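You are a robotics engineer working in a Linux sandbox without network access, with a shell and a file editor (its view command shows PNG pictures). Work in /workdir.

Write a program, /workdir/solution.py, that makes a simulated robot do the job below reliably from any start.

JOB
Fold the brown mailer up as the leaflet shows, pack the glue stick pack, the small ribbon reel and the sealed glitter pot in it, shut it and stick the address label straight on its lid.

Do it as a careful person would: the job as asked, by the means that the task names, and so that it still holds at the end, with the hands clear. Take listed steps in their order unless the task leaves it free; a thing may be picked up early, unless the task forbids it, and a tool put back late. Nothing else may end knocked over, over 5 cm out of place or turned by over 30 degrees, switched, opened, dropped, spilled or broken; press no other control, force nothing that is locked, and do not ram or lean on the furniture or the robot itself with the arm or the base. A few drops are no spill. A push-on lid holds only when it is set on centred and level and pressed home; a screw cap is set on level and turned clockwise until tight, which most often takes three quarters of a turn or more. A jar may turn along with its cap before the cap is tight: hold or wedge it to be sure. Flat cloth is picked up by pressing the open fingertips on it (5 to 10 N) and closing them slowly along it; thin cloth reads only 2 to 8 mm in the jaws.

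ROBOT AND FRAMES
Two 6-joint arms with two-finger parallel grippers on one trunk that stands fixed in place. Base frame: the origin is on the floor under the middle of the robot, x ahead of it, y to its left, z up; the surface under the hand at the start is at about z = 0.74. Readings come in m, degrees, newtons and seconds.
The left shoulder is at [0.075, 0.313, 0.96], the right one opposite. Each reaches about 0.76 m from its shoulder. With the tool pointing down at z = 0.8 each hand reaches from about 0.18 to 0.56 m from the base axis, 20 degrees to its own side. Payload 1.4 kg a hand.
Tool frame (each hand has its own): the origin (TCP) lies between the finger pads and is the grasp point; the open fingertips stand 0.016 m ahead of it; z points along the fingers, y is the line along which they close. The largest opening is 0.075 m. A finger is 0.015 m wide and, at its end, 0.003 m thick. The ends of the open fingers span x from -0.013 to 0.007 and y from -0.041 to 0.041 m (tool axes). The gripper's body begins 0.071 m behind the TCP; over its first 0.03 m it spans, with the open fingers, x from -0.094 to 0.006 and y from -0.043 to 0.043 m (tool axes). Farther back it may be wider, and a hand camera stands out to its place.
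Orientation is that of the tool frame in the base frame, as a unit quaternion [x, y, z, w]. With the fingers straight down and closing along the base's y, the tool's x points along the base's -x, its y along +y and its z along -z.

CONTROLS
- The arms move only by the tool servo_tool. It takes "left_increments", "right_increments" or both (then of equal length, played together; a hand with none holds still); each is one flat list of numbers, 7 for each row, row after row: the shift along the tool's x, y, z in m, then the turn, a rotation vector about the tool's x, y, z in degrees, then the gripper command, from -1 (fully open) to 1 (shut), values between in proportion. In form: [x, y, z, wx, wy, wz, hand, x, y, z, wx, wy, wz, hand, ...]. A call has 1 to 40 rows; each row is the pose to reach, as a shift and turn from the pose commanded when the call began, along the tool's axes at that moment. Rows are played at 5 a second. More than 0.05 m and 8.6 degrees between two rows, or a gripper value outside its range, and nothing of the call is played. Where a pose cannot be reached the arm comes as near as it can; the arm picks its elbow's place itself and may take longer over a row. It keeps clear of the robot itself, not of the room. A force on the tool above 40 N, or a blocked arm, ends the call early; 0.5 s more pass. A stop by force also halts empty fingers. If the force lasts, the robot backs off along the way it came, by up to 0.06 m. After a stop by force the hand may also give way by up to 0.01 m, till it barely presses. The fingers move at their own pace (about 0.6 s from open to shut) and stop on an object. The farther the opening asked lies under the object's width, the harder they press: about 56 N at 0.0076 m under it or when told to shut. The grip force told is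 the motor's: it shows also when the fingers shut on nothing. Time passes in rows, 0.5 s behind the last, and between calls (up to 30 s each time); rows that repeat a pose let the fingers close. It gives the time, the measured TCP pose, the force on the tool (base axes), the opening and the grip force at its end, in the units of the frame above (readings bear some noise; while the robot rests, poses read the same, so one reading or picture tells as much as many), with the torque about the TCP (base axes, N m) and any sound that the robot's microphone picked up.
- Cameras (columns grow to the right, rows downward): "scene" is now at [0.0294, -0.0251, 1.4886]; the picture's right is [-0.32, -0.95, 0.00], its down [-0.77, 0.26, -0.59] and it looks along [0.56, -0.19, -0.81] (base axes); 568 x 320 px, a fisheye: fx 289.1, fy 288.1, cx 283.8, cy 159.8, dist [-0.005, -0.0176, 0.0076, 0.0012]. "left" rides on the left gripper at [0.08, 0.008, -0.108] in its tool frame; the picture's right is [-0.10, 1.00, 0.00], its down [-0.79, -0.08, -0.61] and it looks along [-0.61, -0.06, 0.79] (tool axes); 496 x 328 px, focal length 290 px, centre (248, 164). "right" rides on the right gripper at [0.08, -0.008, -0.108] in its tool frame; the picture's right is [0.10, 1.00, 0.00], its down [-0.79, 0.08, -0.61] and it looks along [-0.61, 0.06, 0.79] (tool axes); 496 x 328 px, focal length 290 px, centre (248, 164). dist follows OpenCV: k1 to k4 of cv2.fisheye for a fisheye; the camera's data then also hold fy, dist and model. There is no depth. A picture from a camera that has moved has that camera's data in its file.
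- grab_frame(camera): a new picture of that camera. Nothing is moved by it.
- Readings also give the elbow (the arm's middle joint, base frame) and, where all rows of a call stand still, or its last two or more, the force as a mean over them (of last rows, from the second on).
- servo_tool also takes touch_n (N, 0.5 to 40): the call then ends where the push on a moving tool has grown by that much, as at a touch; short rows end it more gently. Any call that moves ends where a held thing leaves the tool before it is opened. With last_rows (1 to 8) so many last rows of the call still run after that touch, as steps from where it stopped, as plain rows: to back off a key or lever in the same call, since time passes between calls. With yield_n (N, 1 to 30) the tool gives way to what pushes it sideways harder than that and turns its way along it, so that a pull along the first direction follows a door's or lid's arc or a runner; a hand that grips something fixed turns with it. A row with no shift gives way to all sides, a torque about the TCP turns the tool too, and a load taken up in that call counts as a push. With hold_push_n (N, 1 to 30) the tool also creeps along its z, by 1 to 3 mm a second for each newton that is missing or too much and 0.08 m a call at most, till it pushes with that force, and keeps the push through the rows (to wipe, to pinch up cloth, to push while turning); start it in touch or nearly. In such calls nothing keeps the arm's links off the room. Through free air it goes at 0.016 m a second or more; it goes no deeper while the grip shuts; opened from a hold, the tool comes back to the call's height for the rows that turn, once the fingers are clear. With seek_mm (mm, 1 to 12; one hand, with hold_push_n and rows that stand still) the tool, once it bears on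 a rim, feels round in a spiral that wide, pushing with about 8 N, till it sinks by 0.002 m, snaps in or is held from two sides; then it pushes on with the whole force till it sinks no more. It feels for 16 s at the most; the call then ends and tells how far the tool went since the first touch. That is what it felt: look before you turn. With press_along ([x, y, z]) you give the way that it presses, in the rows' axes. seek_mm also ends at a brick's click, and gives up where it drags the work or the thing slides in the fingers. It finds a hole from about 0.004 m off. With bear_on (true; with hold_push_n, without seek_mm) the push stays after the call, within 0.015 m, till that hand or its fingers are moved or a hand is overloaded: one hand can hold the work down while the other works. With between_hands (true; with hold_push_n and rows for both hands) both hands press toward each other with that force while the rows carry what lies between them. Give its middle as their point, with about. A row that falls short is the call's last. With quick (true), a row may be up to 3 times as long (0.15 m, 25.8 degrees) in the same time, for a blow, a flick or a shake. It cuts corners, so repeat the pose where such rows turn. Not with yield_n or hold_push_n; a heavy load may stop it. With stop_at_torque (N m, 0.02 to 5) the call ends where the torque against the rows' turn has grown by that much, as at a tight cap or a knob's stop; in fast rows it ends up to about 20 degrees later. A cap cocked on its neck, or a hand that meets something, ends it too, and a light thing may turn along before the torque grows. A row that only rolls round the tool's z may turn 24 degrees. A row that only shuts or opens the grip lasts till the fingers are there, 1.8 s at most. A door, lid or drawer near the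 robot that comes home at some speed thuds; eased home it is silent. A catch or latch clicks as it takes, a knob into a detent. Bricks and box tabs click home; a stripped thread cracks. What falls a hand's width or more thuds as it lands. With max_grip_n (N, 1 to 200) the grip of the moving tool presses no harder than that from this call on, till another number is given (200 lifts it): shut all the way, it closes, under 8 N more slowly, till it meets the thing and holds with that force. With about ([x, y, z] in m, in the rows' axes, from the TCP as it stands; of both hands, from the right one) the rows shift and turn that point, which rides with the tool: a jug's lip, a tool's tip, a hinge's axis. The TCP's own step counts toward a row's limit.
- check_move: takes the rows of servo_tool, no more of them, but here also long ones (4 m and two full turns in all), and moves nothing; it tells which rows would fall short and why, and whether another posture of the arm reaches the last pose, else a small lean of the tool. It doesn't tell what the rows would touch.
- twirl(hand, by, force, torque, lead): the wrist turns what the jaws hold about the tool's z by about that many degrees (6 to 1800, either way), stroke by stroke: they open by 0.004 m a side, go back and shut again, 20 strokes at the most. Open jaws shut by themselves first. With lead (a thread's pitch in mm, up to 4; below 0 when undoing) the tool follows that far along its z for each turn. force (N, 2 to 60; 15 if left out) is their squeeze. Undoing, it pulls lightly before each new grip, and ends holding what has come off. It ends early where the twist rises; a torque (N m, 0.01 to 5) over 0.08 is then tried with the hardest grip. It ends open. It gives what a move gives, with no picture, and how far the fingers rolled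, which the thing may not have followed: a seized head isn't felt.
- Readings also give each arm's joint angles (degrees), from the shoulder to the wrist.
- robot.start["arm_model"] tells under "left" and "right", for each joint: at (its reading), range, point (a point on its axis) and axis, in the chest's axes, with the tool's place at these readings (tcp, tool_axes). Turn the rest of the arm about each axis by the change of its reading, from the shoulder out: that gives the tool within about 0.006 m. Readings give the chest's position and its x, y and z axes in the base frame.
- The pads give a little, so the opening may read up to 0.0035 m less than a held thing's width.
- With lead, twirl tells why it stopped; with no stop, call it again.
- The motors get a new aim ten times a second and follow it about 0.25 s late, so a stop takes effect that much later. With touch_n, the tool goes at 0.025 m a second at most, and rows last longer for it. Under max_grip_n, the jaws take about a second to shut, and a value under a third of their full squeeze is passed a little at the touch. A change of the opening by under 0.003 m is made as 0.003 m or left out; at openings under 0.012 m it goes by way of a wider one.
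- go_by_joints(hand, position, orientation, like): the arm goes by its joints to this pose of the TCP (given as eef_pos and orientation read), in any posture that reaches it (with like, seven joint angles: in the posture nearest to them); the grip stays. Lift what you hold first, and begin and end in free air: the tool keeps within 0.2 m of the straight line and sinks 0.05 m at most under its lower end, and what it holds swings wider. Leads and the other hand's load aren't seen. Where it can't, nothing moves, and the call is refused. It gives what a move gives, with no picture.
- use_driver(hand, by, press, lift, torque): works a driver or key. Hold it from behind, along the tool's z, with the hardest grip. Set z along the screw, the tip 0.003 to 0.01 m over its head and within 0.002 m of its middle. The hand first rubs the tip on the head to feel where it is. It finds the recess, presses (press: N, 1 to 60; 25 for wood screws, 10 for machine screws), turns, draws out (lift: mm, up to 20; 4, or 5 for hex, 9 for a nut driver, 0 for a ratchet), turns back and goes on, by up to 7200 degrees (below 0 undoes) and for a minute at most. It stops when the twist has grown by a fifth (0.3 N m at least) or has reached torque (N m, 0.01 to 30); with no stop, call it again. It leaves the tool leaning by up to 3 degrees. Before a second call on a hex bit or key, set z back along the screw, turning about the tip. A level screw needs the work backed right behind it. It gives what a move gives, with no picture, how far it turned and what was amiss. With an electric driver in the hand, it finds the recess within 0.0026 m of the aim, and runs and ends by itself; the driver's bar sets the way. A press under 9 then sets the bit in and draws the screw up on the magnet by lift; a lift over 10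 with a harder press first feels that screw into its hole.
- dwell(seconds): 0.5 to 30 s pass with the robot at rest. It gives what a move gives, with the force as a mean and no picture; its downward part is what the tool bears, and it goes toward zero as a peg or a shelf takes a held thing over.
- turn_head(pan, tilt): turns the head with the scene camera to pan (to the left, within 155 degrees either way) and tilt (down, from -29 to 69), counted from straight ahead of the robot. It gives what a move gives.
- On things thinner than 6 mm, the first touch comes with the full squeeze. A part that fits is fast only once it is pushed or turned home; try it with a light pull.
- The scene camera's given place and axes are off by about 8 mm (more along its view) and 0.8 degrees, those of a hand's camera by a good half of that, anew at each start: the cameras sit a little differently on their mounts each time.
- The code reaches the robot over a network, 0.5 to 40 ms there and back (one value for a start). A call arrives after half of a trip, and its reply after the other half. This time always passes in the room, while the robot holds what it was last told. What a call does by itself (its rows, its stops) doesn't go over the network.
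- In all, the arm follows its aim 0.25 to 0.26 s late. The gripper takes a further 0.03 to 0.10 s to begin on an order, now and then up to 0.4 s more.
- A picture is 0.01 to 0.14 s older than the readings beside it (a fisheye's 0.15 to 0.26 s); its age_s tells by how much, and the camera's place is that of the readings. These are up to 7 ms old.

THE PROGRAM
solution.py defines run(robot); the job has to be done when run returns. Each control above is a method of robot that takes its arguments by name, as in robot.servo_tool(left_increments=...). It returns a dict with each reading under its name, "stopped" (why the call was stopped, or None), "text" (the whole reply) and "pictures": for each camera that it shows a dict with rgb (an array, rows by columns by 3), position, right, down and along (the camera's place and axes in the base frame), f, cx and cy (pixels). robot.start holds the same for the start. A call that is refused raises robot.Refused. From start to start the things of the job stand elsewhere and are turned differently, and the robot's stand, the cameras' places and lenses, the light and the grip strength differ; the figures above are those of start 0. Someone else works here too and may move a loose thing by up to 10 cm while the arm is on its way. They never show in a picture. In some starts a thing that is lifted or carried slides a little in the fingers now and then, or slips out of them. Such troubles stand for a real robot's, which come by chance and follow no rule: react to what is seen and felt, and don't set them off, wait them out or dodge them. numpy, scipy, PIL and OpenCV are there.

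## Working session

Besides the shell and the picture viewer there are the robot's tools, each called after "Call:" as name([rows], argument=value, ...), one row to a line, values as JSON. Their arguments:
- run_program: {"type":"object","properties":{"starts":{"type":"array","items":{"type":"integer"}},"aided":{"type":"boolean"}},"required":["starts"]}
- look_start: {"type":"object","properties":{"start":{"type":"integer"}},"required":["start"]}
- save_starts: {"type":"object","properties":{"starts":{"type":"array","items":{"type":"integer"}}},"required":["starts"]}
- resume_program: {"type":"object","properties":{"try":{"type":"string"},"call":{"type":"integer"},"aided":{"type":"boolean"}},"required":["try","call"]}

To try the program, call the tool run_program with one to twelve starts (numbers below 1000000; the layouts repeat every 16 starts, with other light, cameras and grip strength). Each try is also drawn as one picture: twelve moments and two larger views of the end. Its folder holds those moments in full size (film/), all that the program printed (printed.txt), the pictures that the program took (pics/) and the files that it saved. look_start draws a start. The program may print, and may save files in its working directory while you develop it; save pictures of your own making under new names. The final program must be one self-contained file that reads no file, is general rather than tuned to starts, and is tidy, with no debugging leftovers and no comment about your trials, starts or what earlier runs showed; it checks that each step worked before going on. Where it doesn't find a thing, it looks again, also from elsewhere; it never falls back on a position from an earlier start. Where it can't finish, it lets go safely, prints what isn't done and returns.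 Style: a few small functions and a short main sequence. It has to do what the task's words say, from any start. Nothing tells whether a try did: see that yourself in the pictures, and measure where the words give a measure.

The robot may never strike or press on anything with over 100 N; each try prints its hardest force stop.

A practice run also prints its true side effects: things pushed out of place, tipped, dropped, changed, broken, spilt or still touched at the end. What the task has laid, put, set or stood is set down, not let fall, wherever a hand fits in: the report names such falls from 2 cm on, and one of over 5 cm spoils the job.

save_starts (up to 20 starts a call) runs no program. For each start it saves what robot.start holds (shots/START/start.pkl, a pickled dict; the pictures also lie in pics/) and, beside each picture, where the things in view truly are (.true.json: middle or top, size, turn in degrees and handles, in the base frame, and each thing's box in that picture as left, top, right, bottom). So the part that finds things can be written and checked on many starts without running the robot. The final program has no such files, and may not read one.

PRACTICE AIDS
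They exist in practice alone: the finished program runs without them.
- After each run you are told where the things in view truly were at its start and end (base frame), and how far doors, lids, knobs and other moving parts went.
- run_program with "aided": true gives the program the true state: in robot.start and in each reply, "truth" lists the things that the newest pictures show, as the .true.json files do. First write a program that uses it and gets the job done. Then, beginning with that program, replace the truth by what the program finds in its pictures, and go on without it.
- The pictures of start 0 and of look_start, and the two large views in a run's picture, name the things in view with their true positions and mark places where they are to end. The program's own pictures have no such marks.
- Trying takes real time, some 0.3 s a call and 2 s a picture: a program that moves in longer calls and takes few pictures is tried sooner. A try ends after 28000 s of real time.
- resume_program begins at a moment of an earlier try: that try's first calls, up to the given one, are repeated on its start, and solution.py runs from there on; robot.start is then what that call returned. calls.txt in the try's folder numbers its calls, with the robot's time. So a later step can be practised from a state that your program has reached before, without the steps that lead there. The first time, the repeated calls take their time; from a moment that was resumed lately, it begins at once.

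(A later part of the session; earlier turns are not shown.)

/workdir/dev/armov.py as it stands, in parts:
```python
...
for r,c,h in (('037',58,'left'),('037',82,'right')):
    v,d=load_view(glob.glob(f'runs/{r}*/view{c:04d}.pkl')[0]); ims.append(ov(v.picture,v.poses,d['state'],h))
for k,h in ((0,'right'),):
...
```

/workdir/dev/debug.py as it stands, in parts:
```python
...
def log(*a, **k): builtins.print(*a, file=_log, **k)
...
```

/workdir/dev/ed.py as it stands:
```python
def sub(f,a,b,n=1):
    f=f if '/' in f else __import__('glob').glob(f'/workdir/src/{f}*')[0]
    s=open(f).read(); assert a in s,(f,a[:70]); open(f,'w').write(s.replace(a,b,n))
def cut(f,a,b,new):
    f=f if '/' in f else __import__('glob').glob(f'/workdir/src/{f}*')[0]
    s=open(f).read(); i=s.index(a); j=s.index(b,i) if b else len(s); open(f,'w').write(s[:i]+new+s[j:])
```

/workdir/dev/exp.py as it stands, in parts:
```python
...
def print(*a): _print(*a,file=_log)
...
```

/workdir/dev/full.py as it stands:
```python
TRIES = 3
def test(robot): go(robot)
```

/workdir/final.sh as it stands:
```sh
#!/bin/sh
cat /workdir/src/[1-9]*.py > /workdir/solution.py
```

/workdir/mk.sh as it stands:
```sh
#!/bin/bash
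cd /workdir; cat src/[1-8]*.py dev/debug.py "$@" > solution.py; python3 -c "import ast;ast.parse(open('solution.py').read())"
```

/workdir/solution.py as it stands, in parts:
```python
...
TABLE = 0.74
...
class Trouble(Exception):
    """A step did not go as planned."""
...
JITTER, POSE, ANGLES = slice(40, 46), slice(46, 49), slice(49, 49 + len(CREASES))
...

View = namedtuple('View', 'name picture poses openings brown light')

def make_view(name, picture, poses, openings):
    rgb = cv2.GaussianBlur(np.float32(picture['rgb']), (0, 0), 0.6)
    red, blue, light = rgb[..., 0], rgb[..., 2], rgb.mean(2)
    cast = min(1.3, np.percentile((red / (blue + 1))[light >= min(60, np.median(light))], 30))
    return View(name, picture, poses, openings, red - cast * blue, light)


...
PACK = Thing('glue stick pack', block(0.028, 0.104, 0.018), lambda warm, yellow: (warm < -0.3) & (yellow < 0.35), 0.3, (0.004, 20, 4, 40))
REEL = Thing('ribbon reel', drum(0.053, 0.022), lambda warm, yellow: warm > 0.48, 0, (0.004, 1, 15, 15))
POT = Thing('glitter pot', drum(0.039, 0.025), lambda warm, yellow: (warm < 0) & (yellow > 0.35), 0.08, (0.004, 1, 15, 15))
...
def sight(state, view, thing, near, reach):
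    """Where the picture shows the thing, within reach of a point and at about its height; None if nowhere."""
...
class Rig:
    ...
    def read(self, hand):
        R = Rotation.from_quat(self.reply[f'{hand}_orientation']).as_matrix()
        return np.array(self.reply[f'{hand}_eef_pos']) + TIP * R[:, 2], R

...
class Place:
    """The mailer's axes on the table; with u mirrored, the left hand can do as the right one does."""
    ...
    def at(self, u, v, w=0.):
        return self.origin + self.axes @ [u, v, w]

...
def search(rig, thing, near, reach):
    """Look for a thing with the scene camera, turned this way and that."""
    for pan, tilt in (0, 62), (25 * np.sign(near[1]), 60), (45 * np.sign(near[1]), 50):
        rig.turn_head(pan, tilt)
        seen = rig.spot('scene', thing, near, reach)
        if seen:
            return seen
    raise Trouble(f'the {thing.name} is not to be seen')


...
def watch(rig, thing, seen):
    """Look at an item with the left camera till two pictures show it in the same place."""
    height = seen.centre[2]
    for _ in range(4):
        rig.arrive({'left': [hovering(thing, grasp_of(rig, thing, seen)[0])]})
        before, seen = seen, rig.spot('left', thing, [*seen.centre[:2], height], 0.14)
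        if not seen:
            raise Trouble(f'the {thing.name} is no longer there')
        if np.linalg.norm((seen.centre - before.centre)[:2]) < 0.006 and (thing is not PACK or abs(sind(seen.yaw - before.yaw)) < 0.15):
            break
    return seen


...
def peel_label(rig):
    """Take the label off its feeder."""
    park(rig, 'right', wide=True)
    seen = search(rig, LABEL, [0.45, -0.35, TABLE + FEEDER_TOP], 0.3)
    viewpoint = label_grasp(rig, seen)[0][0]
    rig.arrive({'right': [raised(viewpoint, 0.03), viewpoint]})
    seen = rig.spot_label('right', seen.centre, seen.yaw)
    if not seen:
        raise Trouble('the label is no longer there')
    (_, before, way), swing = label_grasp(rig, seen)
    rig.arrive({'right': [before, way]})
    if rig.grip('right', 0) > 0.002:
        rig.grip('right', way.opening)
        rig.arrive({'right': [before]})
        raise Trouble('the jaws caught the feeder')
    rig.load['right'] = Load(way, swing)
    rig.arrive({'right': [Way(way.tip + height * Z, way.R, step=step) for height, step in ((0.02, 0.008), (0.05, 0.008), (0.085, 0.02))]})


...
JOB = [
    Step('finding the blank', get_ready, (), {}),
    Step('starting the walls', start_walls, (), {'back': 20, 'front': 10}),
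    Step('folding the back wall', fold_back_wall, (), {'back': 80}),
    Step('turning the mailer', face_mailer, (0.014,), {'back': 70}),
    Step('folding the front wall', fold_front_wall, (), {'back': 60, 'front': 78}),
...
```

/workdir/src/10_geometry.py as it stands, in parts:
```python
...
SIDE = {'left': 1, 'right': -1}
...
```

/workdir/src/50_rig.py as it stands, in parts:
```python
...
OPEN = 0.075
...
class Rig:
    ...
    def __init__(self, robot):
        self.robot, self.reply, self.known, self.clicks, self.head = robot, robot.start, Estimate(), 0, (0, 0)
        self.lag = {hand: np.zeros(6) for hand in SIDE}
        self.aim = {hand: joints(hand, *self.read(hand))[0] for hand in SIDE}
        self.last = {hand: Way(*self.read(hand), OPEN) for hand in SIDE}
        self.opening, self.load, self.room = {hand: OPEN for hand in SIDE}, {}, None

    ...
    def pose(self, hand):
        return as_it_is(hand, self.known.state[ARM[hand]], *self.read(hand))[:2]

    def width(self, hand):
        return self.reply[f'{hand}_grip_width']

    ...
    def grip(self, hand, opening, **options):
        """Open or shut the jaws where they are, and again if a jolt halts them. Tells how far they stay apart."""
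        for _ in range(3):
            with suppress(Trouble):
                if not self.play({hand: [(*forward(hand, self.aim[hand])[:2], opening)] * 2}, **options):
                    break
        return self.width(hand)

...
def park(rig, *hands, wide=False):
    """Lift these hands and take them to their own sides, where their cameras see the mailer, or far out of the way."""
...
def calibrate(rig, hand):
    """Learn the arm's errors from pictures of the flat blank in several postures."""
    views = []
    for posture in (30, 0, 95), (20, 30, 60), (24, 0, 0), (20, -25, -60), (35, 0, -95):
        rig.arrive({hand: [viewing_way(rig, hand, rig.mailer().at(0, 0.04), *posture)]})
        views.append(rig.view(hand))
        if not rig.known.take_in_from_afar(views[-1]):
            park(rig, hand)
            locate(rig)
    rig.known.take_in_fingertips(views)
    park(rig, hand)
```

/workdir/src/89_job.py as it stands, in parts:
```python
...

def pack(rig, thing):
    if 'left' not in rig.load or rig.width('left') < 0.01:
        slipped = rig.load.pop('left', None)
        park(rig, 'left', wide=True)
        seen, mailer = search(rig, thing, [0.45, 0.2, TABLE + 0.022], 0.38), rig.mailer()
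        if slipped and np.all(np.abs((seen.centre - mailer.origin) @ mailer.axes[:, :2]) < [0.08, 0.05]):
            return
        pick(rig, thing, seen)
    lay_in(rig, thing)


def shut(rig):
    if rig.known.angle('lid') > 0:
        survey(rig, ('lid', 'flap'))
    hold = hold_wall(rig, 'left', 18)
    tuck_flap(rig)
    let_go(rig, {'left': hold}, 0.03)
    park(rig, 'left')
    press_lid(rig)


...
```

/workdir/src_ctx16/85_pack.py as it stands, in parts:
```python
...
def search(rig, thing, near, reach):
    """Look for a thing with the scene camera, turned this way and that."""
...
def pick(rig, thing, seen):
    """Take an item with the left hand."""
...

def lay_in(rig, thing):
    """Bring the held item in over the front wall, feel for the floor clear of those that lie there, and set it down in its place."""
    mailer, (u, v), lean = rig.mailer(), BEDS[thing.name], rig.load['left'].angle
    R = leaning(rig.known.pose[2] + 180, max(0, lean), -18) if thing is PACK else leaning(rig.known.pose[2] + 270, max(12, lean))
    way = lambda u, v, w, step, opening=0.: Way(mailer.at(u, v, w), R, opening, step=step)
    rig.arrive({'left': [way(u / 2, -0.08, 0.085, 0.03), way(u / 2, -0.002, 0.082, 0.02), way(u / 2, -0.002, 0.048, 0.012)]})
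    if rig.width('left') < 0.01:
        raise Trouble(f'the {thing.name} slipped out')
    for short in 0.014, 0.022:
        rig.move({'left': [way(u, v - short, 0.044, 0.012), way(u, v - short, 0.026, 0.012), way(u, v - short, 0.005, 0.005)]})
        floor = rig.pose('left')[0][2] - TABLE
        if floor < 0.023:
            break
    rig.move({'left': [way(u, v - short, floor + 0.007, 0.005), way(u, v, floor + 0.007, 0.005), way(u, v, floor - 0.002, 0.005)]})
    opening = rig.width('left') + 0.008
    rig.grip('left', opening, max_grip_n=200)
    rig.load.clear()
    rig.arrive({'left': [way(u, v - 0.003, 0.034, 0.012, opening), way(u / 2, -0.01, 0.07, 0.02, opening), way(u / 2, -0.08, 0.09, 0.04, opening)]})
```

Call:
run_program(starts=[76,28,24,65], aided=true)

```text
start 76: the program ran to its end; ended at 67 s after 48 calls; force stops 0; side effects: none; picture: runs/105_start76/film.png
truly, at the start (base frame, m): brown mailer middle [0.41, -0.102, 0.741], turned -108.0 degrees; glue stick pack middle [0.448, 0.138, 0.754], turned -11.0 degrees; brown mailer inside top [0.414, -0.103, 0.743], turned -108.0 degrees; small ribbon reel middle [0.347, 0.259, 0.76], turned -1.0 degrees; sealed glitter pot middle [0.562, 0.225, 0.765], turned 119.0 degrees; address label middle [0.428, -0.39, 0.815], turned -118.0 degrees; brown mailer left front ear middle [0.371, 0.024, 0.741], turned to -0.0 degrees (shut 90.0, open 0.0); brown mailer right front ear middle [0.304, -0.18, 0.741], turned to -0.0 degrees (shut 90.0, open 0.0); brown mailer front wall middle [0.336, -0.078, 0.741], turned to 0.0 degrees (shut 90.0, open 0.0); brown mailer right outer wall middle [0.374, -0.211, 0.741], turned to -0.0 degrees (shut 90.0, open 0.0); brown mailer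 right wall top middle [0.365, -0.24, 0.741], turned to -0.0 degrees (shut 90.0, open 0.0); brown mailer right inner wall middle [0.355, -0.267, 0.741], turned to -0.0 degrees (shut 90.0, open 0.0); brown mailer left wall top middle [0.456, 0.035, 0.741], turned to -0.0 degrees (shut 90.0, open 0.0); brown mailer left inner wall middle [0.465, 0.063, 0.741], turned to -0.0 degrees (shut 90.0, open 0.0); brown mailer left outer wall middle [0.446, 0.007, 0.741], turned to -0.0 degrees (shut 90.0, open 0.0); brown mailer right back ear middle [0.449, -0.228, 0.741], turned to 0.0 degrees (shut 90.0, open 0.0)
truly, at the end (base frame, m): brown mailer middle [0.41, -0.102, 0.741], turned -108.0 degrees; glue stick pack middle [0.448, 0.138, 0.754], turned -11.0 degrees; brown mailer inside top [0.414, -0.103, 0.743], turned -108.0 degrees; small ribbon reel middle [0.347, 0.259, 0.76], turned -1.0 degrees; sealed glitter pot middle [0.562, 0.225, 0.765], turned 119.0 degrees; address label middle [0.428, -0.39, 0.815], turned -118.0 degrees; label feeder middle [0.469, -0.411, 0.777], turned -118.0 degrees; brown mailer right inner wall middle [0.355, -0.267, 0.741], turned to -0.0 degrees (shut 90.0, open 0.0); brown mailer right wall top middle [0.365, -0.24, 0.741], turned to -0.0 degrees (shut 90.0, open 0.0); brown mailer right outer wall middle [0.374, -0.211, 0.741], turned to -0.0 degrees (shut 90.0, open 0.0); brown mailer right front ear middle [0.304, -0.18, 0.741], turned to -0.0 degrees (shut 90.0, open 0.0); order parts board middle [0.485, 0.239, 0.746], turned -107.0 degrees; brown mailer right back ear middle [0.449, -0.228, 0.741], turned to 0.0 degrees (shut 90.0, open 0.0)
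truly, parts that move: brown mailer left front ear turns from 90 (shut) to 0 (open) degrees: -0 at the start, -0 to -0 on the way, -0 at the end; brown mailer right front ear turns from 90 (shut) to 0 (open) degrees: -0 at the start, -0 to -0 on the way, -0 at the end; brown mailer front wall turns from 90 (shut) to 0 (open) degrees: 0 at the start, 0 to 0 on the way, 0 at the end; brown mailer right outer wall turns from 90 (shut) to 0 (open) degrees: -0 at the start, -0 to -0 on the way, -0 at the end; brown mailer right wall top turns from 90 (shut) to 0 (open) degrees: -0 at the start, -0 to -0 on the way, -0 at the end; brown mailer right inner wall turns from 90 (shut) to 0 (open) degrees: -0 at the start, -0 to -0 on the way, -0 at the end; brown mailer left wall top turns from 90 (shut) to 0 (open) degrees: -0 at the start, -0 to -0 on the way, -0 at the end; brown mailer left inner wall turns from 90 (shut) to 0 (open) degrees: -0 at the start, -0 to -0 on the way, -0 at the end

start 28: the program ran to its end; ended at 65 s after 49 calls; force stops 0; side effects: none; picture: runs/105_start28/film.png
truly, at the start (base frame, m): brown mailer middle [0.41, -0.102, 0.741], turned -108.0 degrees; glue stick pack middle [0.448, 0.138, 0.754], turned -11.0 degrees; brown mailer inside top [0.414, -0.103, 0.743], turned -108.0 degrees; small ribbon reel middle [0.347, 0.259, 0.76], turned -1.0 degrees; sealed glitter pot middle [0.562, 0.224, 0.765], turned 119.0 degrees; address label middle [0.428, -0.391, 0.815], turned -118.0 degrees; brown mailer right front ear middle [0.304, -0.18, 0.741], turned to -0.0 degrees (shut 90.0, open 0.0); brown mailer front wall middle [0.336, -0.078, 0.741], turned to 0.0 degrees (shut 90.0, open 0.0); brown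 mailer right outer wall middle [0.374, -0.211, 0.741], turned to -0.0 degrees (shut 90.0, open 0.0); brown mailer right wall top middle [0.365, -0.24, 0.741], turned to -0.0 degrees (shut 90.0, open 0.0); brown mailer right inner wall middle [0.355, -0.267, 0.741], turned to -0.0 degrees (shut 90.0, open 0.0); brown mailer left front ear middle [0.371, 0.024, 0.741], turned to -0.0 degrees (shut 90.0, open 0.0); brown mailer right back ear middle [0.449, -0.228, 0.741], turned to 0.0 degrees (shut 90.0, open 0.0); brown mailer back wall middle [0.484, -0.127, 0.741], turned to -0.0 degrees (shut 90.0, open 0.0); brown mailer left outer wall middle [0.446, 0.007, 0.741], turned to -0.0 degrees (shut 90.0, open 0.0); brown mailer left wall top middle [0.456, 0.035, 0.741], turned to -0.0 degrees (shut 90.0, open 0.0)
truly, at the end (base frame, m): brown mailer middle [0.41, -0.102, 0.741], turned -108.0 degrees; glue stick pack middle [0.448, 0.138, 0.754], turned -11.0 degrees; brown mailer inside top [0.414, -0.103, 0.743], turned -108.0 degrees; small ribbon reel middle [0.347, 0.259, 0.76], turned -1.0 degrees; sealed glitter pot middle [0.562, 0.224, 0.765], turned 119.0 degrees; address label middle [0.428, -0.391, 0.815], turned -118.0 degrees; label feeder middle [0.469, -0.412, 0.777], turned -118.0 degrees; brown mailer right inner wall middle [0.355, -0.267, 0.741], turned to -0.0 degrees (shut 90.0, open 0.0); brown mailer right wall top middle [0.365, -0.24, 0.741], turned to -0.0 degrees (shut 90.0, open 0.0); brown mailer right outer wall middle [0.374, -0.211, 0.741], turned to -0.0 degrees (shut 90.0, open 0.0); brown mailer right front ear middle [0.304, -0.18, 0.741], turned to -0.0 degrees (shut 90.0, open 0.0); brown mailer right back ear middle [0.449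, -0.228, 0.741], turned to 0.0 degrees (shut 90.0, open 0.0); order parts board middle [0.485, 0.239, 0.746], turned -107.0 degrees
truly, parts that move: brown mailer right front ear turns from 90 (shut) to 0 (open) degrees: -0 at the start, -0 to -0 on the way, -0 at the end; brown mailer front wall turns from 90 (shut) to 0 (open) degrees: 0 at the start, 0 to 0 on the way, 0 at the end; brown mailer right outer wall turns from 90 (shut) to 0 (open) degrees: -0 at the start, -0 to -0 on the way, -0 at the end; brown mailer right wall top turns from 90 (shut) to 0 (open) degrees: -0 at the start, -0 to -0 on the way, -0 at the end; brown mailer right inner wall turns from 90 (shut) to 0 (open) degrees: -0 at the start, -0 to -0 on the way, -0 at the end; brown mailer left front ear turns from 90 (shut) to 0 (open) degrees: -0 at the start, -0 to -0 on the way, -0 at the end; brown mailer right back ear turns from 90 (shut) to 0 (open) degrees: 0 at the start, 0 to 0 on the way, 0 at the end; brown mailer back wall turns from 90 (shut) to 0 (open) degrees: -0 at the start, -0 to -0 on the way, -0 at the end

start 24: the program ran to its end; ended at 66 s after 49 calls; force stops 0; side effects: none; picture: runs/105_start24/film.png
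truly, at the start (base frame, m): brown mailer middle [0.435, -0.077, 0.741], turned -104.0 degrees; glue stick pack middle [0.566, 0.317, 0.761], turned -85.0 degrees; brown mailer inside top [0.438, -0.078, 0.743], turned -104.0 degrees; small ribbon reel middle [0.447, 0.254, 0.764], turned -3.0 degrees; sealed glitter pot middle [0.425, 0.343, 0.765], turned -71.0 degrees; address label middle [0.511, -0.366, 0.815], turned -82.0 degrees; brown mailer right inner wall middle [0.392, -0.246, 0.741], turned to -0.0 degrees (shut 90.0, open 0.0); brown mailer right wall top middle [0.399, -0.218, 0.741], turned to -0.0 degrees (shut 90.0, open 0.0); label feeder middle [0.556, -0.359, 0.777], turned -82.0 degrees; brown mailer right outer wall middle [0.407, -0.189, 0.741], turned to -0.0 degrees (shut 90.0, open 0.0); brown mailer right front ear middle [0.334, -0.163, 0.741], turned to -0.0 degrees (shut 90.0, open 0.0); order parts board middle [0.453, 0.322, 0.746], turned -98.0 degrees; brown mailer right back ear middle [0.483, -0.2, 0.741], turned to 0.0 degrees (shut 90.0, open 0.0); brown mailer right lid wing middle [0.562, -0.208, 0.741], turned to 0.0 degrees (shut 90.0, open 0.0)
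truly, at the end (base frame, m): brown mailer middle [0.435, -0.077, 0.741], turned -104.0 degrees; glue stick pack middle [0.566, 0.317, 0.761], turned -85.0 degrees; brown mailer inside top [0.438, -0.078, 0.743], turned -104.0 degrees; small ribbon reel middle [0.447, 0.254, 0.764], turned -3.0 degrees; sealed glitter pot middle [0.425, 0.343, 0.765], turned -71.0 degrees; address label middle [0.511, -0.366, 0.815], turned -82.0 degrees; order parts board middle [0.453, 0.322, 0.746], turned -98.0 degrees; brown mailer right inner wall middle [0.392, -0.246, 0.741], turned to -0.0 degrees (shut 90.0, open 0.0); brown mailer right wall top middle [0.399, -0.218, 0.741], turned to -0.0 degrees (shut 90.0, open 0.0); label feeder middle [0.556, -0.359, 0.777], turned -82.0 degrees; brown mailer right front ear middle [0.334, -0.163, 0.741], turned to -0.0 degrees (shut 90.0, open 0.0); brown mailer right outer wall middle [0.407, -0.189, 0.741], turned to -0.0 degrees (shut 90.0, open 0.0)
truly, parts that move: brown mailer right inner wall turns from 90 (shut) to 0 (open) degrees: -0 at the start, -0 to -0 on the way, -0 at the end; brown mailer right wall top turns from 90 (shut) to 0 (open) degrees: -0 at the start, -0 to -0 on the way, -0 at the end; brown mailer right outer wall turns from 90 (shut) to 0 (open) degrees: -0 at the start, -0 to -0 on the way, -0 at the end; brown mailer right front ear turns from 90 (shut) to 0 (open) degrees: -0 at the start, -0 to -0 on the way, -0 at the end; brown mailer right back ear turns from 90 (shut) to 0 (open) degrees: 0 at the start, 0 to 0 on the way, 0 at the end; brown mailer right lid wing turns from 90 (shut) to 0 (open) degrees: 0 at the start, 0 to 0 on the way, 0 at the end; brown mailer front wall turns from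 90 (shut) to 0 (open) degrees: 0 at the start, 0 to 0 on the way, 0 at the end; brown mailer back wall turns from 90 (shut) to 0 (open) degrees: -0 at the start, -0 to -0 on the way, -0 at the end

start 65: the program ran to its end; ended at 64 s after 49 calls; force stops 0; side effects: none; picture: runs/105_start65/film.png
truly, at the start (base frame, m): brown mailer middle [0.471, -0.197, 0.741], turned -123.0 degrees; glue stick pack middle [0.633, 0.179, 0.761], turned -46.0 degrees; brown mailer inside top [0.474, -0.199, 0.743], turned -123.0 degrees; small ribbon reel middle [0.413, 0.123, 0.76], turned -8.0 degrees; sealed glitter pot middle [0.549, 0.278, 0.765], turned -108.0 degrees; address label middle [0.565, -0.491, 0.815], turned -65.0 degrees; brown mailer right front ear middle [0.348, -0.244, 0.741], turned to -0.0 degrees (shut 90.0, open 0.0); brown mailer right outer wall middle [0.408, -0.293, 0.741], turned to -0.0 degrees (shut 90.0, open 0.0); brown mailer right wall top middle [0.391, -0.318, 0.741], turned to -0.0 degrees (shut 90.0, open 0.0); brown mailer right inner wall middle [0.375, -0.342, 0.741], turned to -0.0 degrees (shut 90.0, open 0.0); brown mailer front wall middle [0.405, -0.154, 0.741], turned to 0.0 degrees (shut 90.0, open 0.0); brown mailer right back ear middle [0.476, -0.328, 0.741], turned to 0.0 degrees (shut 90.0, open 0.0); brown mailer back wall middle [0.536, -0.239, 0.741], turned to -0.0 degrees (shut 90.0, open 0.0); brown mailer left front ear middle [0.465, -0.065, 0.741], turned to -0.0 degrees (shut 90.0, open 0.0); brown mailer right lid wing middle [0.548, -0.362, 0.741], turned to 0.0 degrees (shut 90.0, open 0.0); brown mailer left outer wall middle [0.533, -0.1, 0.741], turned to -0.0 degrees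 (shut 90.0, open 0.0)
truly, at the end (base frame, m): brown mailer middle [0.471, -0.197, 0.741], turned -123.0 degrees; glue stick pack middle [0.633, 0.179, 0.761], turned -46.0 degrees; brown mailer inside top [0.474, -0.199, 0.743], turned -123.0 degrees; small ribbon reel middle [0.413, 0.123, 0.76], turned -8.0 degrees; sealed glitter pot middle [0.549, 0.278, 0.765], turned -108.0 degrees; address label middle [0.565, -0.491, 0.815], turned -65.0 degrees; brown mailer right inner wall middle [0.375, -0.342, 0.741], turned to -0.0 degrees (shut 90.0, open 0.0); brown mailer right wall top middle [0.391, -0.318, 0.741], turned to -0.0 degrees (shut 90.0, open 0.0); brown mailer right outer wall middle [0.408, -0.293, 0.741], turned to -0.0 degrees (shut 90.0, open 0.0); brown mailer right front ear middle [0.348, -0.244, 0.741], turned to -0.0 degrees (shut 90.0, open 0.0); brown mailer right back ear middle [0.476, -0.328, 0.741], turned to 0.0 degrees (shut 90.0, open 0.0); brown mailer right lid wing middle [0.548, -0.362, 0.741], turned to 0.0 degrees (shut 90.0, open 0.0); label feeder middle [0.606, -0.472, 0.777], turned -65.0 degrees
truly, parts that move: brown mailer right front ear turns from 90 (shut) to 0 (open) degrees: -0 at the start, -0 to -0 on the way, -0 at the end; brown mailer right outer wall turns from 90 (shut) to 0 (open) degrees: -0 at the start, -0 to -0 on the way, -0 at the end; brown mailer right wall top turns from 90 (shut) to 0 (open) degrees: -0 at the start, -0 to -0 on the way, -0 at the end; brown mailer right inner wall turns from 90 (shut) to 0 (open) degrees: -0 at the start, -0 to -0 on the way, -0 at the end; brown mailer front wall turns from 90 (shut) to 0 (open) degrees: 0 at the start, 0 to 0 on the way, 0 at the end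; brown mailer right back ear turns from 90 (shut) to 0 (open) degrees: 0 at the start, 0 to 0 on the way, 0 at the end; brown mailer back wall turns from 90 (shut) to 0 (open) degrees: -0 at the start, -0 to -0 on the way, -0 at the end; brown mailer left front ear turns from 90 (shut) to 0 (open) degrees: -0 at the start, -0 to -0 on the way, -0 at the end
```

```bash
cd /workdir && for d in runs/105_*; do echo $d; grep -E "look (left|right)" $d/log.txt | cut -c1-62 | awk '{printf "%s %s %s %s%s %s; ",$3,$4,$6,$7,$8,$9}'; echo; done; ./final.sh; python3 - <<'E'
import ast,re,collections
src=open('/workdir/solution.py').read(); tree=ast.parse(src)
names=collections.Counter(re.findall(r'[A-Za-z_]\w*',src))
for n in ast.walk(tree):
    if isinstance(n,(ast.FunctionDef,ast.ClassDef)) and names[n.name]<2 and not n.name.startswith('__'): print('unused def',n.name)
    if isinstance(n,ast.FunctionDef):
        used={x.id for x in ast.walk(n) if isinstance(x,ast.Name) and isinstance(x.ctx,ast.Load)}
        for a in n.args.args:
            if a.arg not in used and a.arg!='self': print('unused arg',n.name,a.arg)
        for x in ast.walk(n):
            if isinstance(x,ast.Name) and isinstance(x.ctx,ast.Store) and x.id not in used and x.id!='_': print('unused local',n.name,x.id)
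for n in tree.body:
    if isinstance(n,ast.Assign):
        for x in ast.walk(n.targets[0]):
            if isinstance(x,ast.Name) and names[x.id]<2: print('unused const',x.id)
print(max(map(len,src.split('\n'))), len(src.split('\n')))
print([(n.name,n.end_lineno-n.lineno+1) for n in ast.walk(tree) if isinstance(n,ast.FunctionDef) and n.end_lineno-n.lineno>22])
E
grep -n "#" solution.py | grep -v -- "-----" | cut -c1-170
```

```text
runs/105_start24
left ok 0.93 dtip(28-16 15); left ok 0.92 dtip(-2-1 -4); left ok 0.92 dtip(-1-3 1); left ok 0.96 dtip(-1-1 -1); left ok 0.95 dtip(11 2); right ok 0.89 dtip(14-5 15); right ok 0.92 dtip(-2-2 -7); right ok 0.91 dtip(-1-3 1); right ok 0.95 dtip(-00 0); right ok 0.96 dtip(0-1 -0); left ok 0.96 dtip(11 2); right ok 0.95 dtip(10 2); 
runs/105_start28
left FAIL 0.01 dtip(00 0); left ok 0.94 dtip(-31-8 -31); left ok 0.92 dtip(-41 0); left ok 0.93 dtip(1-3 0); left ok 0.96 dtip(0-1 2); left ok 0.95 dtip(01 1); right ok 0.89 dtip(13-10 -3); right ok 0.94 dtip(-21 3); right ok 0.91 dtip(-4-2 0); right ok 0.94 dtip(-1-1 1); right ok 0.97 dtip(-1-0 1); left ok 0.97 dtip(1-1 -1); right ok 0.96 dtip(10 1); 
runs/105_start65
left ok 0.91 dtip(-14-27 -9); left ok 0.90 dtip(-20 -2); left ok 0.91 dtip(-05 -1); left ok 0.92 dtip(03 0); left ok 0.94 dtip(-10 0); right ok 0.90 dtip(5-3 -17); right ok 0.92 dtip(12 3); right ok 0.94 dtip(1-6 0); right ok 0.95 dtip(-1-1 1); right ok 0.96 dtip(-01 0); left ok 0.95 dtip(20 0); right ok 0.97 dtip(1-2 1); 
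runs/105_start76
left FAIL 0.01 dtip(00 0); left ok 0.90 dtip(-393 -27); left ok 0.93 dtip(-21 -2); left ok 0.93 dtip(0-4 1); left ok 0.96 dtip(-0-0 1); left ok 0.96 dtip(00 0); right ok 0.94 dtip(-3-3 9); right ok 0.95 dtip(1-2 -7); right ok 0.93 dtip(3-4 1); right ok 0.96 dtip(-01 -0); right ok 0.95 dtip(01 0); left ok 0.97 dtip(1-1 -1); right ok 0.96 dtip(0-1 1); 
159 1972
[('mailer_panels', 24), ('visible_edges', 28), ('play', 27)]
94:STIFFNESS = np.array([80, 80, 80, 11, 11, 11.])  # N m per radian
95:STAND = np.array([0.15, 0.85])                   # how far forward and up the robot's stand reaches
96:MOST_GIVE = 0.109                                # an arm that stays farther from its command counts as blocked
97:TIP = 0.016                                      # the fingertips stand this far ahead of the TCP
524:# The tint tells the thing's own colour by the logarithms of red to green and of green to blue; the share is
525:# how much of the thing shows it at least, the rest being white. The spread is that of its height and its turns.
635:FRICTION = np.array([.2, .25, .25, .2, .3, .2])  # degrees by which each joint trails its command
636:FLEX = 0.00025                                   # metres per newton by which the links bend, unseen by the readings
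638:Load = namedtuple('Load', 'taken angle')         # the way in which a held thing was taken, and the tool's lean or swing in it
1018:DRAG_RADIUS = 0.115  # the mean distance of the blank's friction from its centre
1143:CREASE_STIFFNESS = 0.0367  # N m per degree of spring-back and metre of crease
1144:LEANING = 76               # the back wall rests at this angle till the side walls are rolled
1145:KEPT = 0.6                 # the part of a bend that stays after it has been held
1550:    else:  # the flap hangs over the front wall, and has to be drawn back by its tip
1668:LABEL_U = 0.02    # the leaflet shows the label this far to the right of the lid's middle
1669:BITE = 0.014      # how far the label's free end goes between the jaws
1670:DIP = 40          # the slope at which the label is brought onto the lid
1909:# Each step names the creases that are measured after it, with the least angles that they have to show.
```

```bash
cd /workdir && python3 - <<'E'
exec(open('/workdir/dev/ed.py').read())
sub('50','for posture in (30, 0, 95), (20, 30, 60), (24, 0, 0)','for posture in (20, 30, 60), (30, 0, 95), (24, 0, 0)')
import glob,re
n=0
for f in sorted(glob.glob('runs/*/log.txt')):
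    L=open(f).read().split('\n'); step=''
    for i,l in enumerate(L):
        if l.startswith('-- '): step=l; n+='packing' in l
        if ('packing' in step or 'label' in step) and (('>>' in l and 'click' not in l) or ('TROUBLE' in l and 'inner' not in l)):
            nxt=next((x for x in L[i+1:] if re.match(r'\d+ ',x)),'')
            print(f.split('/')[1],step[3:28],'|',l.strip()[:75],'|',nxt[:52] if '>>' in l else '')
print(n)
E
```

```text
093_start7 14 packing the ribbon ree | TROUBLE the ribbon reel is no longer there | 
096_start0 15 packing the glitter po | TROUBLE the glitter pot was missed | 
096_start0 15 packing the glitter po | TROUBLE the glitter pot was missed | 
096_start1 17 sticking the label on | TROUBLE the label is no longer there | 
096_start1 17 sticking the label on | TROUBLE the label is not in the hand | 
096_start10 13 packing the glue stick | TROUBLE the glue stick pack is no longer there | 
096_start10 13 packing the glue stick | TROUBLE the glue stick pack is no longer there | 
096_start4 17 sticking the label on | TROUBLE the label is no longer there | 
096_start4 17 sticking the label on | TROUBLE the label is no longer there | 
096_start6 15 packing the glitter po | >> stopped in row 21 (left hand): the held thing left the tool; the command | 352 lay_in: l(19 -1 83) e(1 1 1) F(-2 -1 -0) w0 | (4
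096_start6 15 packing the glitter po | TROUBLE the glitter pot slipped out | 
096_start6 17 sticking the label on | >> right hand out of reach, approached as far as the arm can: row 11 (row 1 | 404 watch: r(363 -178 154) e(67 -13 29) F(1 2 0) w75
096_start6 17 sticking the label on | TROUBLE a move ended early: out of reach | 
096_start6 17 sticking the label on | >> right hand out of reach, approached as far as the arm can: row 11 (row 1 | 413 watch: r(365 -180 155) e(69 -16 30) F(0 1 1) w75
096_start6 17 sticking the label on | TROUBLE a move ended early: out of reach | 
096_start6 17 sticking the label on | >> right hand out of reach, approached as far as the arm can: row 11 (row 1 | 422 watch: r(369 -181 154) e(72 -16 29) F(1 1 0) w75
096_start7 17 sticking the label on | TROUBLE the label is no longer there | 
096_start7 17 sticking the label on | TROUBLE the label is no longer there | 
096_start8 13 packing the glue stick | TROUBLE a finger landed on the glue stick pack | 
096_start8 13 packing the glue stick | TROUBLE a finger landed on the glue stick pack | 
097_start0 14 packing the ribbon ree | TROUBLE the ribbon reel was missed | 
097_start10 13 packing the glue stick | >> stopped in row 4 (left hand): the held thing left the tool; the commande | 334 pick: l(-323 18 93) e(-2 1 3) F(1 -1 -1) w0 | (4
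097_start10 13 packing the glue stick | TROUBLE a move ended early: stopped in row 4 (left hand): the held thing le | 
097_start10 14 packing the ribbon ree | >> left hand out of reach, approached as far as the arm can: row 2 (row 2:  | 363 pick: l(-275 -216 76) e(-24 -4 72) F(0 -0 -1) w7
097_start10 14 packing the ribbon ree | TROUBLE a move ended early: out of reach | 
097_start10 14 packing the ribbon ree | >> left hand out of reach, approached as far as the arm can: row 2 (row 2:  | 374 pick: l(-275 -214 74) e(-22 -2 69) F(-1 -1 -0) w
097_start10 14 packing the ribbon ree | TROUBLE a move ended early: out of reach | 
097_start10 14 packing the ribbon ree | >> left hand out of reach, approached as far as the arm can: row 2 (row 2:  | 385 pick: l(-273 -214 69) e(-23 -2 65) F(-0 0 -1) w7
097_start3 17 sticking the label on | TROUBLE a pose is out of reach | 
097_start3 17 sticking the label on | TROUBLE the label is not to be seen | 
097_start4 17 sticking the label on | TROUBLE the label is not in the hand | 
097_start4 17 sticking the label on | TROUBLE the label is not to be seen | 
099_start22 17 sticking the label on | TROUBLE the jaws caught the feeder | 
099_start22 17 sticking the label on | >> the right wrist leant on something, up to 8 N | 483 lay_label: r(87 -35 77) e(-1 -2 1) F(-1 -0 -2) w
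101_start42 13 packing the glue stick | TROUBLE a finger landed on the glue stick pack | 
103_start34 15 packing the glitter po | TROUBLE the glitter pot was missed | 
103_start41 13 packing the glue stick | TROUBLE the glue stick pack was missed | 
103_start58 17 sticking the label on | >> stopped in row 1 (right hand): the force on the tool passed its limit at | 587 retreat: l(-61 -27 258) e(-0 -1 -0) F(0 -0 -2) w
103_start58 17 sticking the label on | TROUBLE a move ended early: stopped in row 1 (right hand): the force on the | 
103_start58 17 sticking the label on | TROUBLE a pose is out of reach | 
103_start59 13 packing the glue stick | TROUBLE the glue stick pack was missed | 
104_start71 13 packing the glue stick | TROUBLE the glue stick pack was missed | 
104_start76 14 packing the ribbon ree | TROUBLE the ribbon reel is no longer there | 
183
```

```bash
cd /workdir && ./final.sh && cat > dev/inbox.py <<'E'
exec(open('/workdir/solution.py').read())
import pickle,glob,re,time,sys
TRUE = {'glue stick pack': 'glue stick pack', 'ribbon reel': 'small ribbon reel', 'glitter pot': 'sealed glitter pot'}
for f in sorted(glob.glob('/workdir/runs/10[34]_*/log.txt')):
    t=open(f).read(); o=f.split('/')[-2]
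    for k,thing in zip((13,14,15),(PACK,REEL,POT)):
        i,j=t.find(f'-- {k} '),t.find(f'== s{k+1}')
        if j<0: continue
        c=int(re.findall(r'(\d+) SURVEY',t[i:j])[-1])
        o+=' |'
        for cc in (c-2,c-1):
            d=pickle.load(open(f.replace('log.txt',f'view{cc:04d}.pkl'),'rb')); v=make_view(d['name'],d['picture'],d['poses'],d['openings'])
            m=Place(d['state'][POSE]); true=np.array(d['truth'][TRUE[thing.name]]['centre'])
            for near,reach in ((np.array([0.45,0.2,TABLE+0.022]),0.38),(m.at(0,0,0.016),0.11))[cc==c-1:]:
                s=sight(d['state'],v,thing,near,reach)
                o+=f' {np.linalg.norm((s.centre-true)[:2])*1000:3.0f}/{s.fit:.2f}' if s else '   -     '
    print(o,flush=True)
E
timeout 560 python3 dev/inbox.py
```

```text
103_start34 |   6/0.51   5/0.96  18/0.81 |   9/0.78  11/0.79  25/0.60 |   -        6/0.93   -     
103_start36 |   2/0.97   1/0.96  11/0.78 |   6/0.84   9/0.85  16/0.53 |   5/0.66   8/0.67   -     
103_start41 |   7/0.96   9/0.98  16/0.85 |  12/0.88  15/0.90  27/0.70 |   -        -        -     
103_start45 |   8/0.98   5/0.98   6/0.83 |   5/0.85   6/0.86  16/0.55 |   -        -        -     
103_start49 |   8/0.53   3/0.96  17/0.76 |   3/0.74   6/0.78  19/0.64 |   -        4/0.81   -     
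103_start53
103_start58 |   9/0.95   5/0.97  13/0.83 |   3/0.98   5/0.98  23/0.85 |   -        -        -     
103_start59 |  10/0.95  14/0.96  15/0.80 |  12/0.92  15/0.92  20/0.54 |   -        -        -     
103_start60
103_start62 |   4/0.97   5/0.94  18/0.83 |   9/0.84  12/0.86  24/0.58 |   7/0.74  11/0.75   -     
103_start69 |   8/0.97   7/0.96   8/0.84 |   7/0.80   9/0.82  13/0.65 |   5/0.55   7/0.81   -     
103_start75 |   4/0.96   7/0.96  13/0.72 |   8/0.91  11/0.92  15/0.58 |   -        -        -     
104_start64 |   5/0.95   4/0.97   4/0.83 |   6/0.83   8/0.83  15/0.52 |   5/0.88   6/0.90   -     
104_start65 |  14/0.92  10/0.94  14/0.71 |   4/0.87   2/0.87  20/0.63 |   -        -        -     
104_start67 |   4/0.95   6/0.96  13/0.81 |   9/0.87  12/0.88   -      |   -        -       20/0.55
104_start70 |   9/0.96  12/0.96  24/0.83 |  14/0.86  16/0.87  26/0.57 |  12/0.90  14/0.92   -     
104_start71 |   5/0.97   5/0.96  10/0.81 |   6/0.83   9/0.83  31/0.66 |   -        -        -     
104_start72 |   2/0.98   5/0.98  18/0.75 |   8/0.88  11/0.87  18/0.59 |   5/0.88   8/0.91   -     
104_start74 |   7/0.95   4/0.97  12/0.80 |   3/0.96   5/0.97  13/0.86 |   -        -        -     
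104_start76 |   5/0.94   3/0.95   4/0.73 |   2/0.85   4/0.87   8/0.67 |   -        -        -     
104_start78 |   8/0.97   5/0.96  10/0.77 |   3/0.89   6/0.91  20/0.55 |   -        -        -     
104_start79 |   8/0.96   6/0.95  23/0.72 |   5/0.86   7/0.86  27/0.67 |   8/0.97   8/0.96   -     
104_start85 |   9/0.95  10/0.94   6/0.82 |  13/0.79  16/0.79  20/0.60 |   -        -        -     
104_start91 |   5/0.96   8/0.98  15/0.79 |   7/0.90  10/0.90  21/0.62 |   -        -        -     
```

```bash
cd /workdir && cat > dev/inbox.py <<'E'
exec(open('/workdir/solution.py').read())
import pickle,glob,re,time,sys
TRUE = {'glue stick pack': 'glue stick pack', 'ribbon reel': 'small ribbon reel', 'glitter pot': 'sealed glitter pot'}
for f in sorted(glob.glob('/workdir/runs/10[34]_*/log.txt')):
    t=open(f).read(); o=f.split('/')[-2]
    for k in (12,13,14,15):
        i,j=t.find(f'-- {k} '),t.find(f'== s{k+1}')
        if j<0: continue
        c=int(re.findall(r'(\d+) SURVEY',t[i:j])[-1])-2
        d=pickle.load(open(f.replace('log.txt',f'view{c:04d}.pkl'),'rb')); v=make_view(d['name'],d['picture'],d['poses'],d['openings'])
        m=Place(d['state'][POSE]); o+=' |'
        for thing in (PACK,REEL,POT._replace(share=0)):
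            true=np.array(d['truth'][TRUE[thing.name]]['centre'])
            s=sight(d['state'],v,thing,m.at(0,0,0.016),0.1)
            o+=f' {np.linalg.norm((s.centre-true)[:2])*1000:3.0f}/{s.fit:.2f}' if s else '   -     '
    print(o,flush=True)
E
timeout 560 python3 dev/inbox.py
```

```text
103_start34 |   -        -        -      |   5/0.96   -        -      |   6/0.92  11/0.79   -      |   4/0.87  11/0.78   6/0.88
103_start36 |   -        -        -      |   1/0.96   -        -      |   2/0.92   9/0.85 397/0.79 |   3/0.93  11/0.85   7/0.92
103_start41 |   -        -        -      |   9/0.98   -        -      |  10/0.89  15/0.90 373/0.61 |  11/0.90  17/0.89  15/0.85
103_start45 |   -        -        -      |   5/0.98   -        -      |   7/0.89   6/0.86 362/0.81 |   5/0.87   6/0.86   6/0.92
103_start49 |   -        -        -      |   3/0.96   -        -      |   3/0.93   6/0.78   -      |   5/0.89   7/0.76  55/0.82
103_start53
103_start58 |   -        -        -      |   5/0.97   -        -      |   3/0.61   5/0.98   -      |   5/0.65   5/0.98   6/0.89
103_start59 |   -        -        -      |  14/0.96   -        -      |  14/0.91  15/0.92 279/0.76 |  15/0.88  15/0.94  17/0.88
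103_start60
103_start62 |   -        -      291/0.53 |   5/0.94   -        -      |   5/0.91  12/0.86   -      |   7/0.90  14/0.86  11/0.88
103_start69 |   -        -        -      |   7/0.96   -        -      |   6/0.91   9/0.82 373/0.55 |   5/0.93   8/0.83   7/0.85
103_start75 |   -        -        -      |   7/0.96   -        -      |   8/0.96  11/0.92 282/0.79 |   7/0.93  11/0.91  11/0.92
104_start64 |   -        -        -      |   4/0.97   -        -      |   6/0.93   8/0.83 260/0.53 |   4/0.92   7/0.88   5/0.85
104_start65 |   -        -        -      |  10/0.94   -        -      |   9/0.95   2/0.87 396/0.73 |   9/0.90   1/0.77  59/0.71
104_start67 |   -        -        -      |   6/0.96   -        -      |   7/0.92  12/0.88 246/0.73 |   8/0.90  14/0.86  15/0.84
104_start70 |   -        -        -      |  12/0.96   -        -      |  10/0.90  16/0.87 439/0.80 |  14/0.86  18/0.86  15/0.90
104_start71 |   -        -        -      |   5/0.96   -        -      |   4/0.91   9/0.83   -      |   3/0.89  11/0.83  11/0.92
104_start72 |   -        -        -      |   5/0.98   -        -      |   4/0.96  11/0.87 364/0.72 |   5/0.90  13/0.88   8/0.91
104_start74 |   -        -        -      |   4/0.97   -        -      |   -        5/0.97 275/0.69 |   3/0.70   5/0.96   6/0.67
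104_start76 |   -        -        -      |   3/0.95   -        -      |   3/0.86   4/0.87 323/0.80 |   5/0.85   3/0.82   6/0.90
104_start78 |   -        -        -      |   5/0.96   -        -      |   4/0.92   6/0.91 330/0.53 |   5/0.90   8/0.87  65/0.88
104_start79 |   -        -        -      |   6/0.95   -        -      |   4/0.95   7/0.86 436/0.69 |   7/0.86   9/0.87   8/0.96
104_start85 |   -        -        -      |  10/0.94   -        -      |  11/0.91  16/0.79 368/0.52 |  10/0.92  14/0.82  14/0.81
104_start91 |   -        -        -      |   8/0.98   -        -      |   7/0.92  10/0.90 293/0.52 |   8/0.91  11/0.91  13/0.81
```

```bash
cd /workdir && python3 - <<'E'
exec(open('/workdir/dev/ed.py').read())
cut('89','def pack(rig, thing):','def shut(rig):','''def pack(rig, thing):
    """Put an item into the mailer. If it slips from the fingers it is taken again, unless it drops in."""
    if thing.name in rig.packed:
        return
    if 'left' not in rig.load or rig.width('left') < 0.01:
        slipped = rig.load.pop('left', None)
        park(rig, 'left', wide=True)
        seen = search(rig, thing, [0.45, 0.2, TABLE + 0.022], 0.38)
        if slipped and over_floor(rig, seen.centre, 0.002):
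            return
        pick(rig, thing, seen)
    try:
        lay_in(rig, thing)
    except Trouble:
        if rig.width('left') < 0.01 and over_floor(rig, rig.pose('left')[0], 0.02):
            note_packed(rig, thing)
        raise


''')
sub('85','''def lay_in(rig, thing):''','''def over_floor(rig, point, margin):
    mailer = rig.mailer()
    return np.all(np.abs((point - mailer.origin) @ mailer.axes[:, :2]) + margin < [0.082, 0.05])


def note_packed(rig, thing):
    rig.load.clear()
    rig.packed.add(thing.name)


def lay_in(rig, thing):''')
sub('85','''    rig.grip('left', opening, max_grip_n=200)
    rig.load.clear()
''','''    rig.grip('left', opening, max_grip_n=200)
    note_packed(rig, thing)
''')
sub('50','self.opening, self.load, self.room = {hand: OPEN for hand in SIDE}, {}, None','self.opening, self.load, self.packed, self.room = {hand: OPEN for hand in SIDE}, {}, set(), None')
E
grep -n -A22 "^def pack" src/89_job.py; grep -n "max_grip_n" src/*.py | cut -c1-140; cat dev/dry2.py | head -60
```

```text
103:def pack(rig, thing):
104-    """Put an item into the mailer. If it slips from the fingers it is taken again, unless it drops in."""
105-    if thing.name in rig.packed:
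106-        return
107-    if 'left' not in rig.load or rig.width('left') < 0.01:
108-        slipped = rig.load.pop('left', None)
109-        park(rig, 'left', wide=True)
110-        seen = search(rig, thing, [0.45, 0.2, TABLE + 0.022], 0.38)
111-        if slipped and over_floor(rig, seen.centre, 0.002):
112-            return
113-        pick(rig, thing, seen)
114-    try:
115-        lay_in(rig, thing)
116-    except Trouble:
117-        if rig.width('left') < 0.01 and over_floor(rig, rig.pose('left')[0], 0.02):
118-            note_packed(rig, thing)
119-        raise
120-
121-
122-def shut(rig):
123-    if rig.known.angle('lid') > 0:
124-        survey(rig, ('lid', 'flap'))
125-    hold = hold_wall(rig, 'left', 18)
src/50_rig.py:260:            rig.grip(hand, min(OPEN, max(rig.width(hand), 0.01) + 0.02), max_grip_n=200)
src/85_pack.py:64:    if not (0.04 if thing is REEL else 0.012) < rig.grip('left', 0, max_grip_n=20) < np.ptp(thing.corners[:, 0]) + 0.009:
src/85_pack.py:96:    rig.grip('left', opening, max_grip_n=200)
src/89_job.py:188:        rig.grip(hand, taken.opening, max_grip_n=200)
"""Dry run: adaptation angles, arm-arm margins and clearance from the layout's things."""
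exec(open('/workdir/dev/dry.py').read().split("if __name__")[0])
L=pickle.load(open('/workdir/dev/layouts.pkl','rb'))
def room_of(s):
    fs=sorted(glob.glob(f'/workdir/runs/*_start{s}/mark_s0.pkl'))
    if fs:
        d=pickle.load(open(fs[-1],'rb')); v=load_view(sorted(glob.glob(fs[-1][:-11]+'view*'))[0])[0]; return Room(d['state'],v),d['state']
    r=pickle.load(open(f'/workdir/shots/{s}/start.pkl','rb')); v=view_of(dict(read=r,cam='scene',pic=r['pictures']['scene'])); k=Estimate(); m=L[s]['brown mailer']
    k.reset(POSE,[*m['centre'][:2],m['yaw']],(.01,.01,3)); k.take_in(v); return Room(k.state,v),k.state
def report(rig,rec,room=None,layout=None):
    adapt={}; arm={}; hit={}
    for step,who,hands,a,b,ang,pose in rec:
        key=('L' if 'left' in step else 'R' if 'right' in step else '')+who
        rig.known.state[POSE]=pose; c=dict(b)
        for h in hands:
            try: c[h]=rig.adapted(h,b[h]); adapt[key+':'+h[0]]=max(adapt.get(key+':'+h[0],0),np.linalg.norm(spin_between(b[h].R,c[h].R)))
            except Trouble: adapt[key+':'+h[0]]=99
            if room is not None and 'pack' not in step and 'label' not in step:
                for t in .33,.66,1:
                    B=hand_balls(a[h].tip+(b[h].tip-a[h].tip)*t,a[h].R@spin(spin_between(a[h].R,c[h].R)*t),b[h].opening); up=B[:,2]-TABLE
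                    g=np.hypot(room.clearance(B),np.maximum(0,up-np.where(B[:,1]<pose[1],0.075,0.012)))-B[:,3]
                    if g.min()<0.012: k=key+':'+h[0]+('F' if B[g.argmin(),1]<pose[1] else 'B'); hit[k]=min(hit.get(k,1),g.min())
                    for n in 'glue stick pack','small ribbon reel','sealed glitter pot':
                        it=L[layout][n]; d=Place([*it['centre'][:2],it['yaw']]); q=(B[:,:3]-d.origin)@d.axes
                        flat=np.hypot(*np.maximum(0,np.abs(q[:,:2])-np.array(it['size'][:2])/2).T) if 'pack' in n else np.maximum(0,np.hypot(*q[:,:2].T)-it['size'][0]/2)
                        g=np.hypot(flat,np.maximum(0,B[:,2]-it['foot_top_z'][1]))-B[:,3]
                        if g.min()<0.012: k=key+':'+h[0]+n.split()[-1]; hit[k]=min(hit.get(k,1),g.min())
        if np.linalg.norm(c['left'].tip-c['right'].tip)<0.35:
            C={h:forward(h,rig.command(h,w)[0]) for h,w in c.items()}; Bc={h:arm_balls(h,*C[h][:2],0.) for h in c}
            g=min(1000*np.linalg.norm(C['left'][3][4]-C['right'][3][4])-155,1000*min(np.min(np.linalg.norm(Bc[p][-12:,None,:3]-Bc[q][None,18:,:3],axis=2)-Bc[q][None,18:,3]) for p,q in (('left','right'),('right','left')))-75)
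            arm[key]=min(arm.get(key,99),g)
    print('  adapt',' '.join(f'{k}={v:.0f}' for k,v in adapt.items() if v>3),'| arm',' '.join(f'{k}={v:.0f}' for k,v in arm.items() if v<0),'| hit',' '.join(f'{k}={1000*v:.0f}' for k,v in hit.items() if v<0.006))
if __name__=='__main__':
    if sys.argv[1]=='grid':
        for spec in sys.argv[2:]:
            x,y,x1,y1=map(float,spec.split(',')); print(spec); report(*dry(x,y,(x1,y1,178)))
    else:
        for s in map(int,sys.argv[1:]):
            room,state=room_of(s); g1,g2=first_place(room),second_place(room); print(s,g1[:2],g2[:2]); report(*dry(*g2[:2],g1,(L[s%16]['address label']['centre'],L[s%16]['address label']['yaw'])),room,s%16)
```

```bash
cd /workdir && python3 - <<'E'
exec(open('/workdir/dev/ed.py').read())
cut('89','def pack(rig, thing):','def shut(rig):','''def pack(rig, thing):
    """Put an item into the mailer. If it slips from the fingers it is taken again, unless it has dropped in."""
    if thing.name in rig.packed:
        return
    if 'left' not in rig.load or rig.width('left') < 0.01:
        slipped = rig.load.pop('left', None)
        park(rig, 'left', wide=True)
        seen = search(rig, thing, [0.45, 0.2, TABLE + 0.022], 0.38)
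        if slipped and (inside(rig.mailer(), seen.centre) if seen else thing is POT):  # in the mailer, the front wall hides the pot's colour
            return
        if not seen:
            raise Trouble(f'the {thing.name} is not to be seen')
        pick(rig, thing, seen)
    lay_in(rig, thing)


''')
cut('85','def over_floor(rig, point, margin):','def lay_in(rig, thing):','''def inside(mailer, point):
    return np.all(np.abs((point - mailer.origin) @ mailer.axes[:, :2]) < [0.08, 0.05])


''')
sub('85','''    note_packed(rig, thing)
''','''    rig.load.clear()
    rig.packed.add(thing.name)
''')
sub('85','''    """Look for a thing with the scene camera, turned this way and that."""''','''    """Look for a thing with the scene camera, turned this way and that; None if it isn't seen."""''')
sub('85','''            return seen
    raise Trouble(f'the {thing.name} is not to be seen')
''','''            return seen
    return None
''')
sub('88','''    viewpoint = label_grasp''','''    if not seen:
        raise Trouble('the label is not to be seen')
    viewpoint = label_grasp''')
E
./mk.sh dev/full.py && timeout 300 python3 dev/dry2.py 0 5 12 2>&1 | tail; ./final.sh; python3 -m pyflakes solution.py 2>/dev/null; python3 -c "
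exec(open('/workdir/solution.py').read()); print(len(JOB))"
```

```text
0 [0.38 0.03] [ 0.4  -0.04]
  adapt  | arm  | hit 
5 [ 0.38 -0.03] [ 0.39 -0.09]
  adapt  | arm  | hit bend_back_wall:rF=3 bend_front_wall:rF=-8 Rbend_ear:rF=-3 Rstart_side:lreel=3 Rraise_side:rF=-8 Rroll_side:rF=-2
12 [ 0.38 -0.02] [ 0.39 -0.08]
  adapt  | arm  | hit bend_back_wall:lpack=-2
19
```

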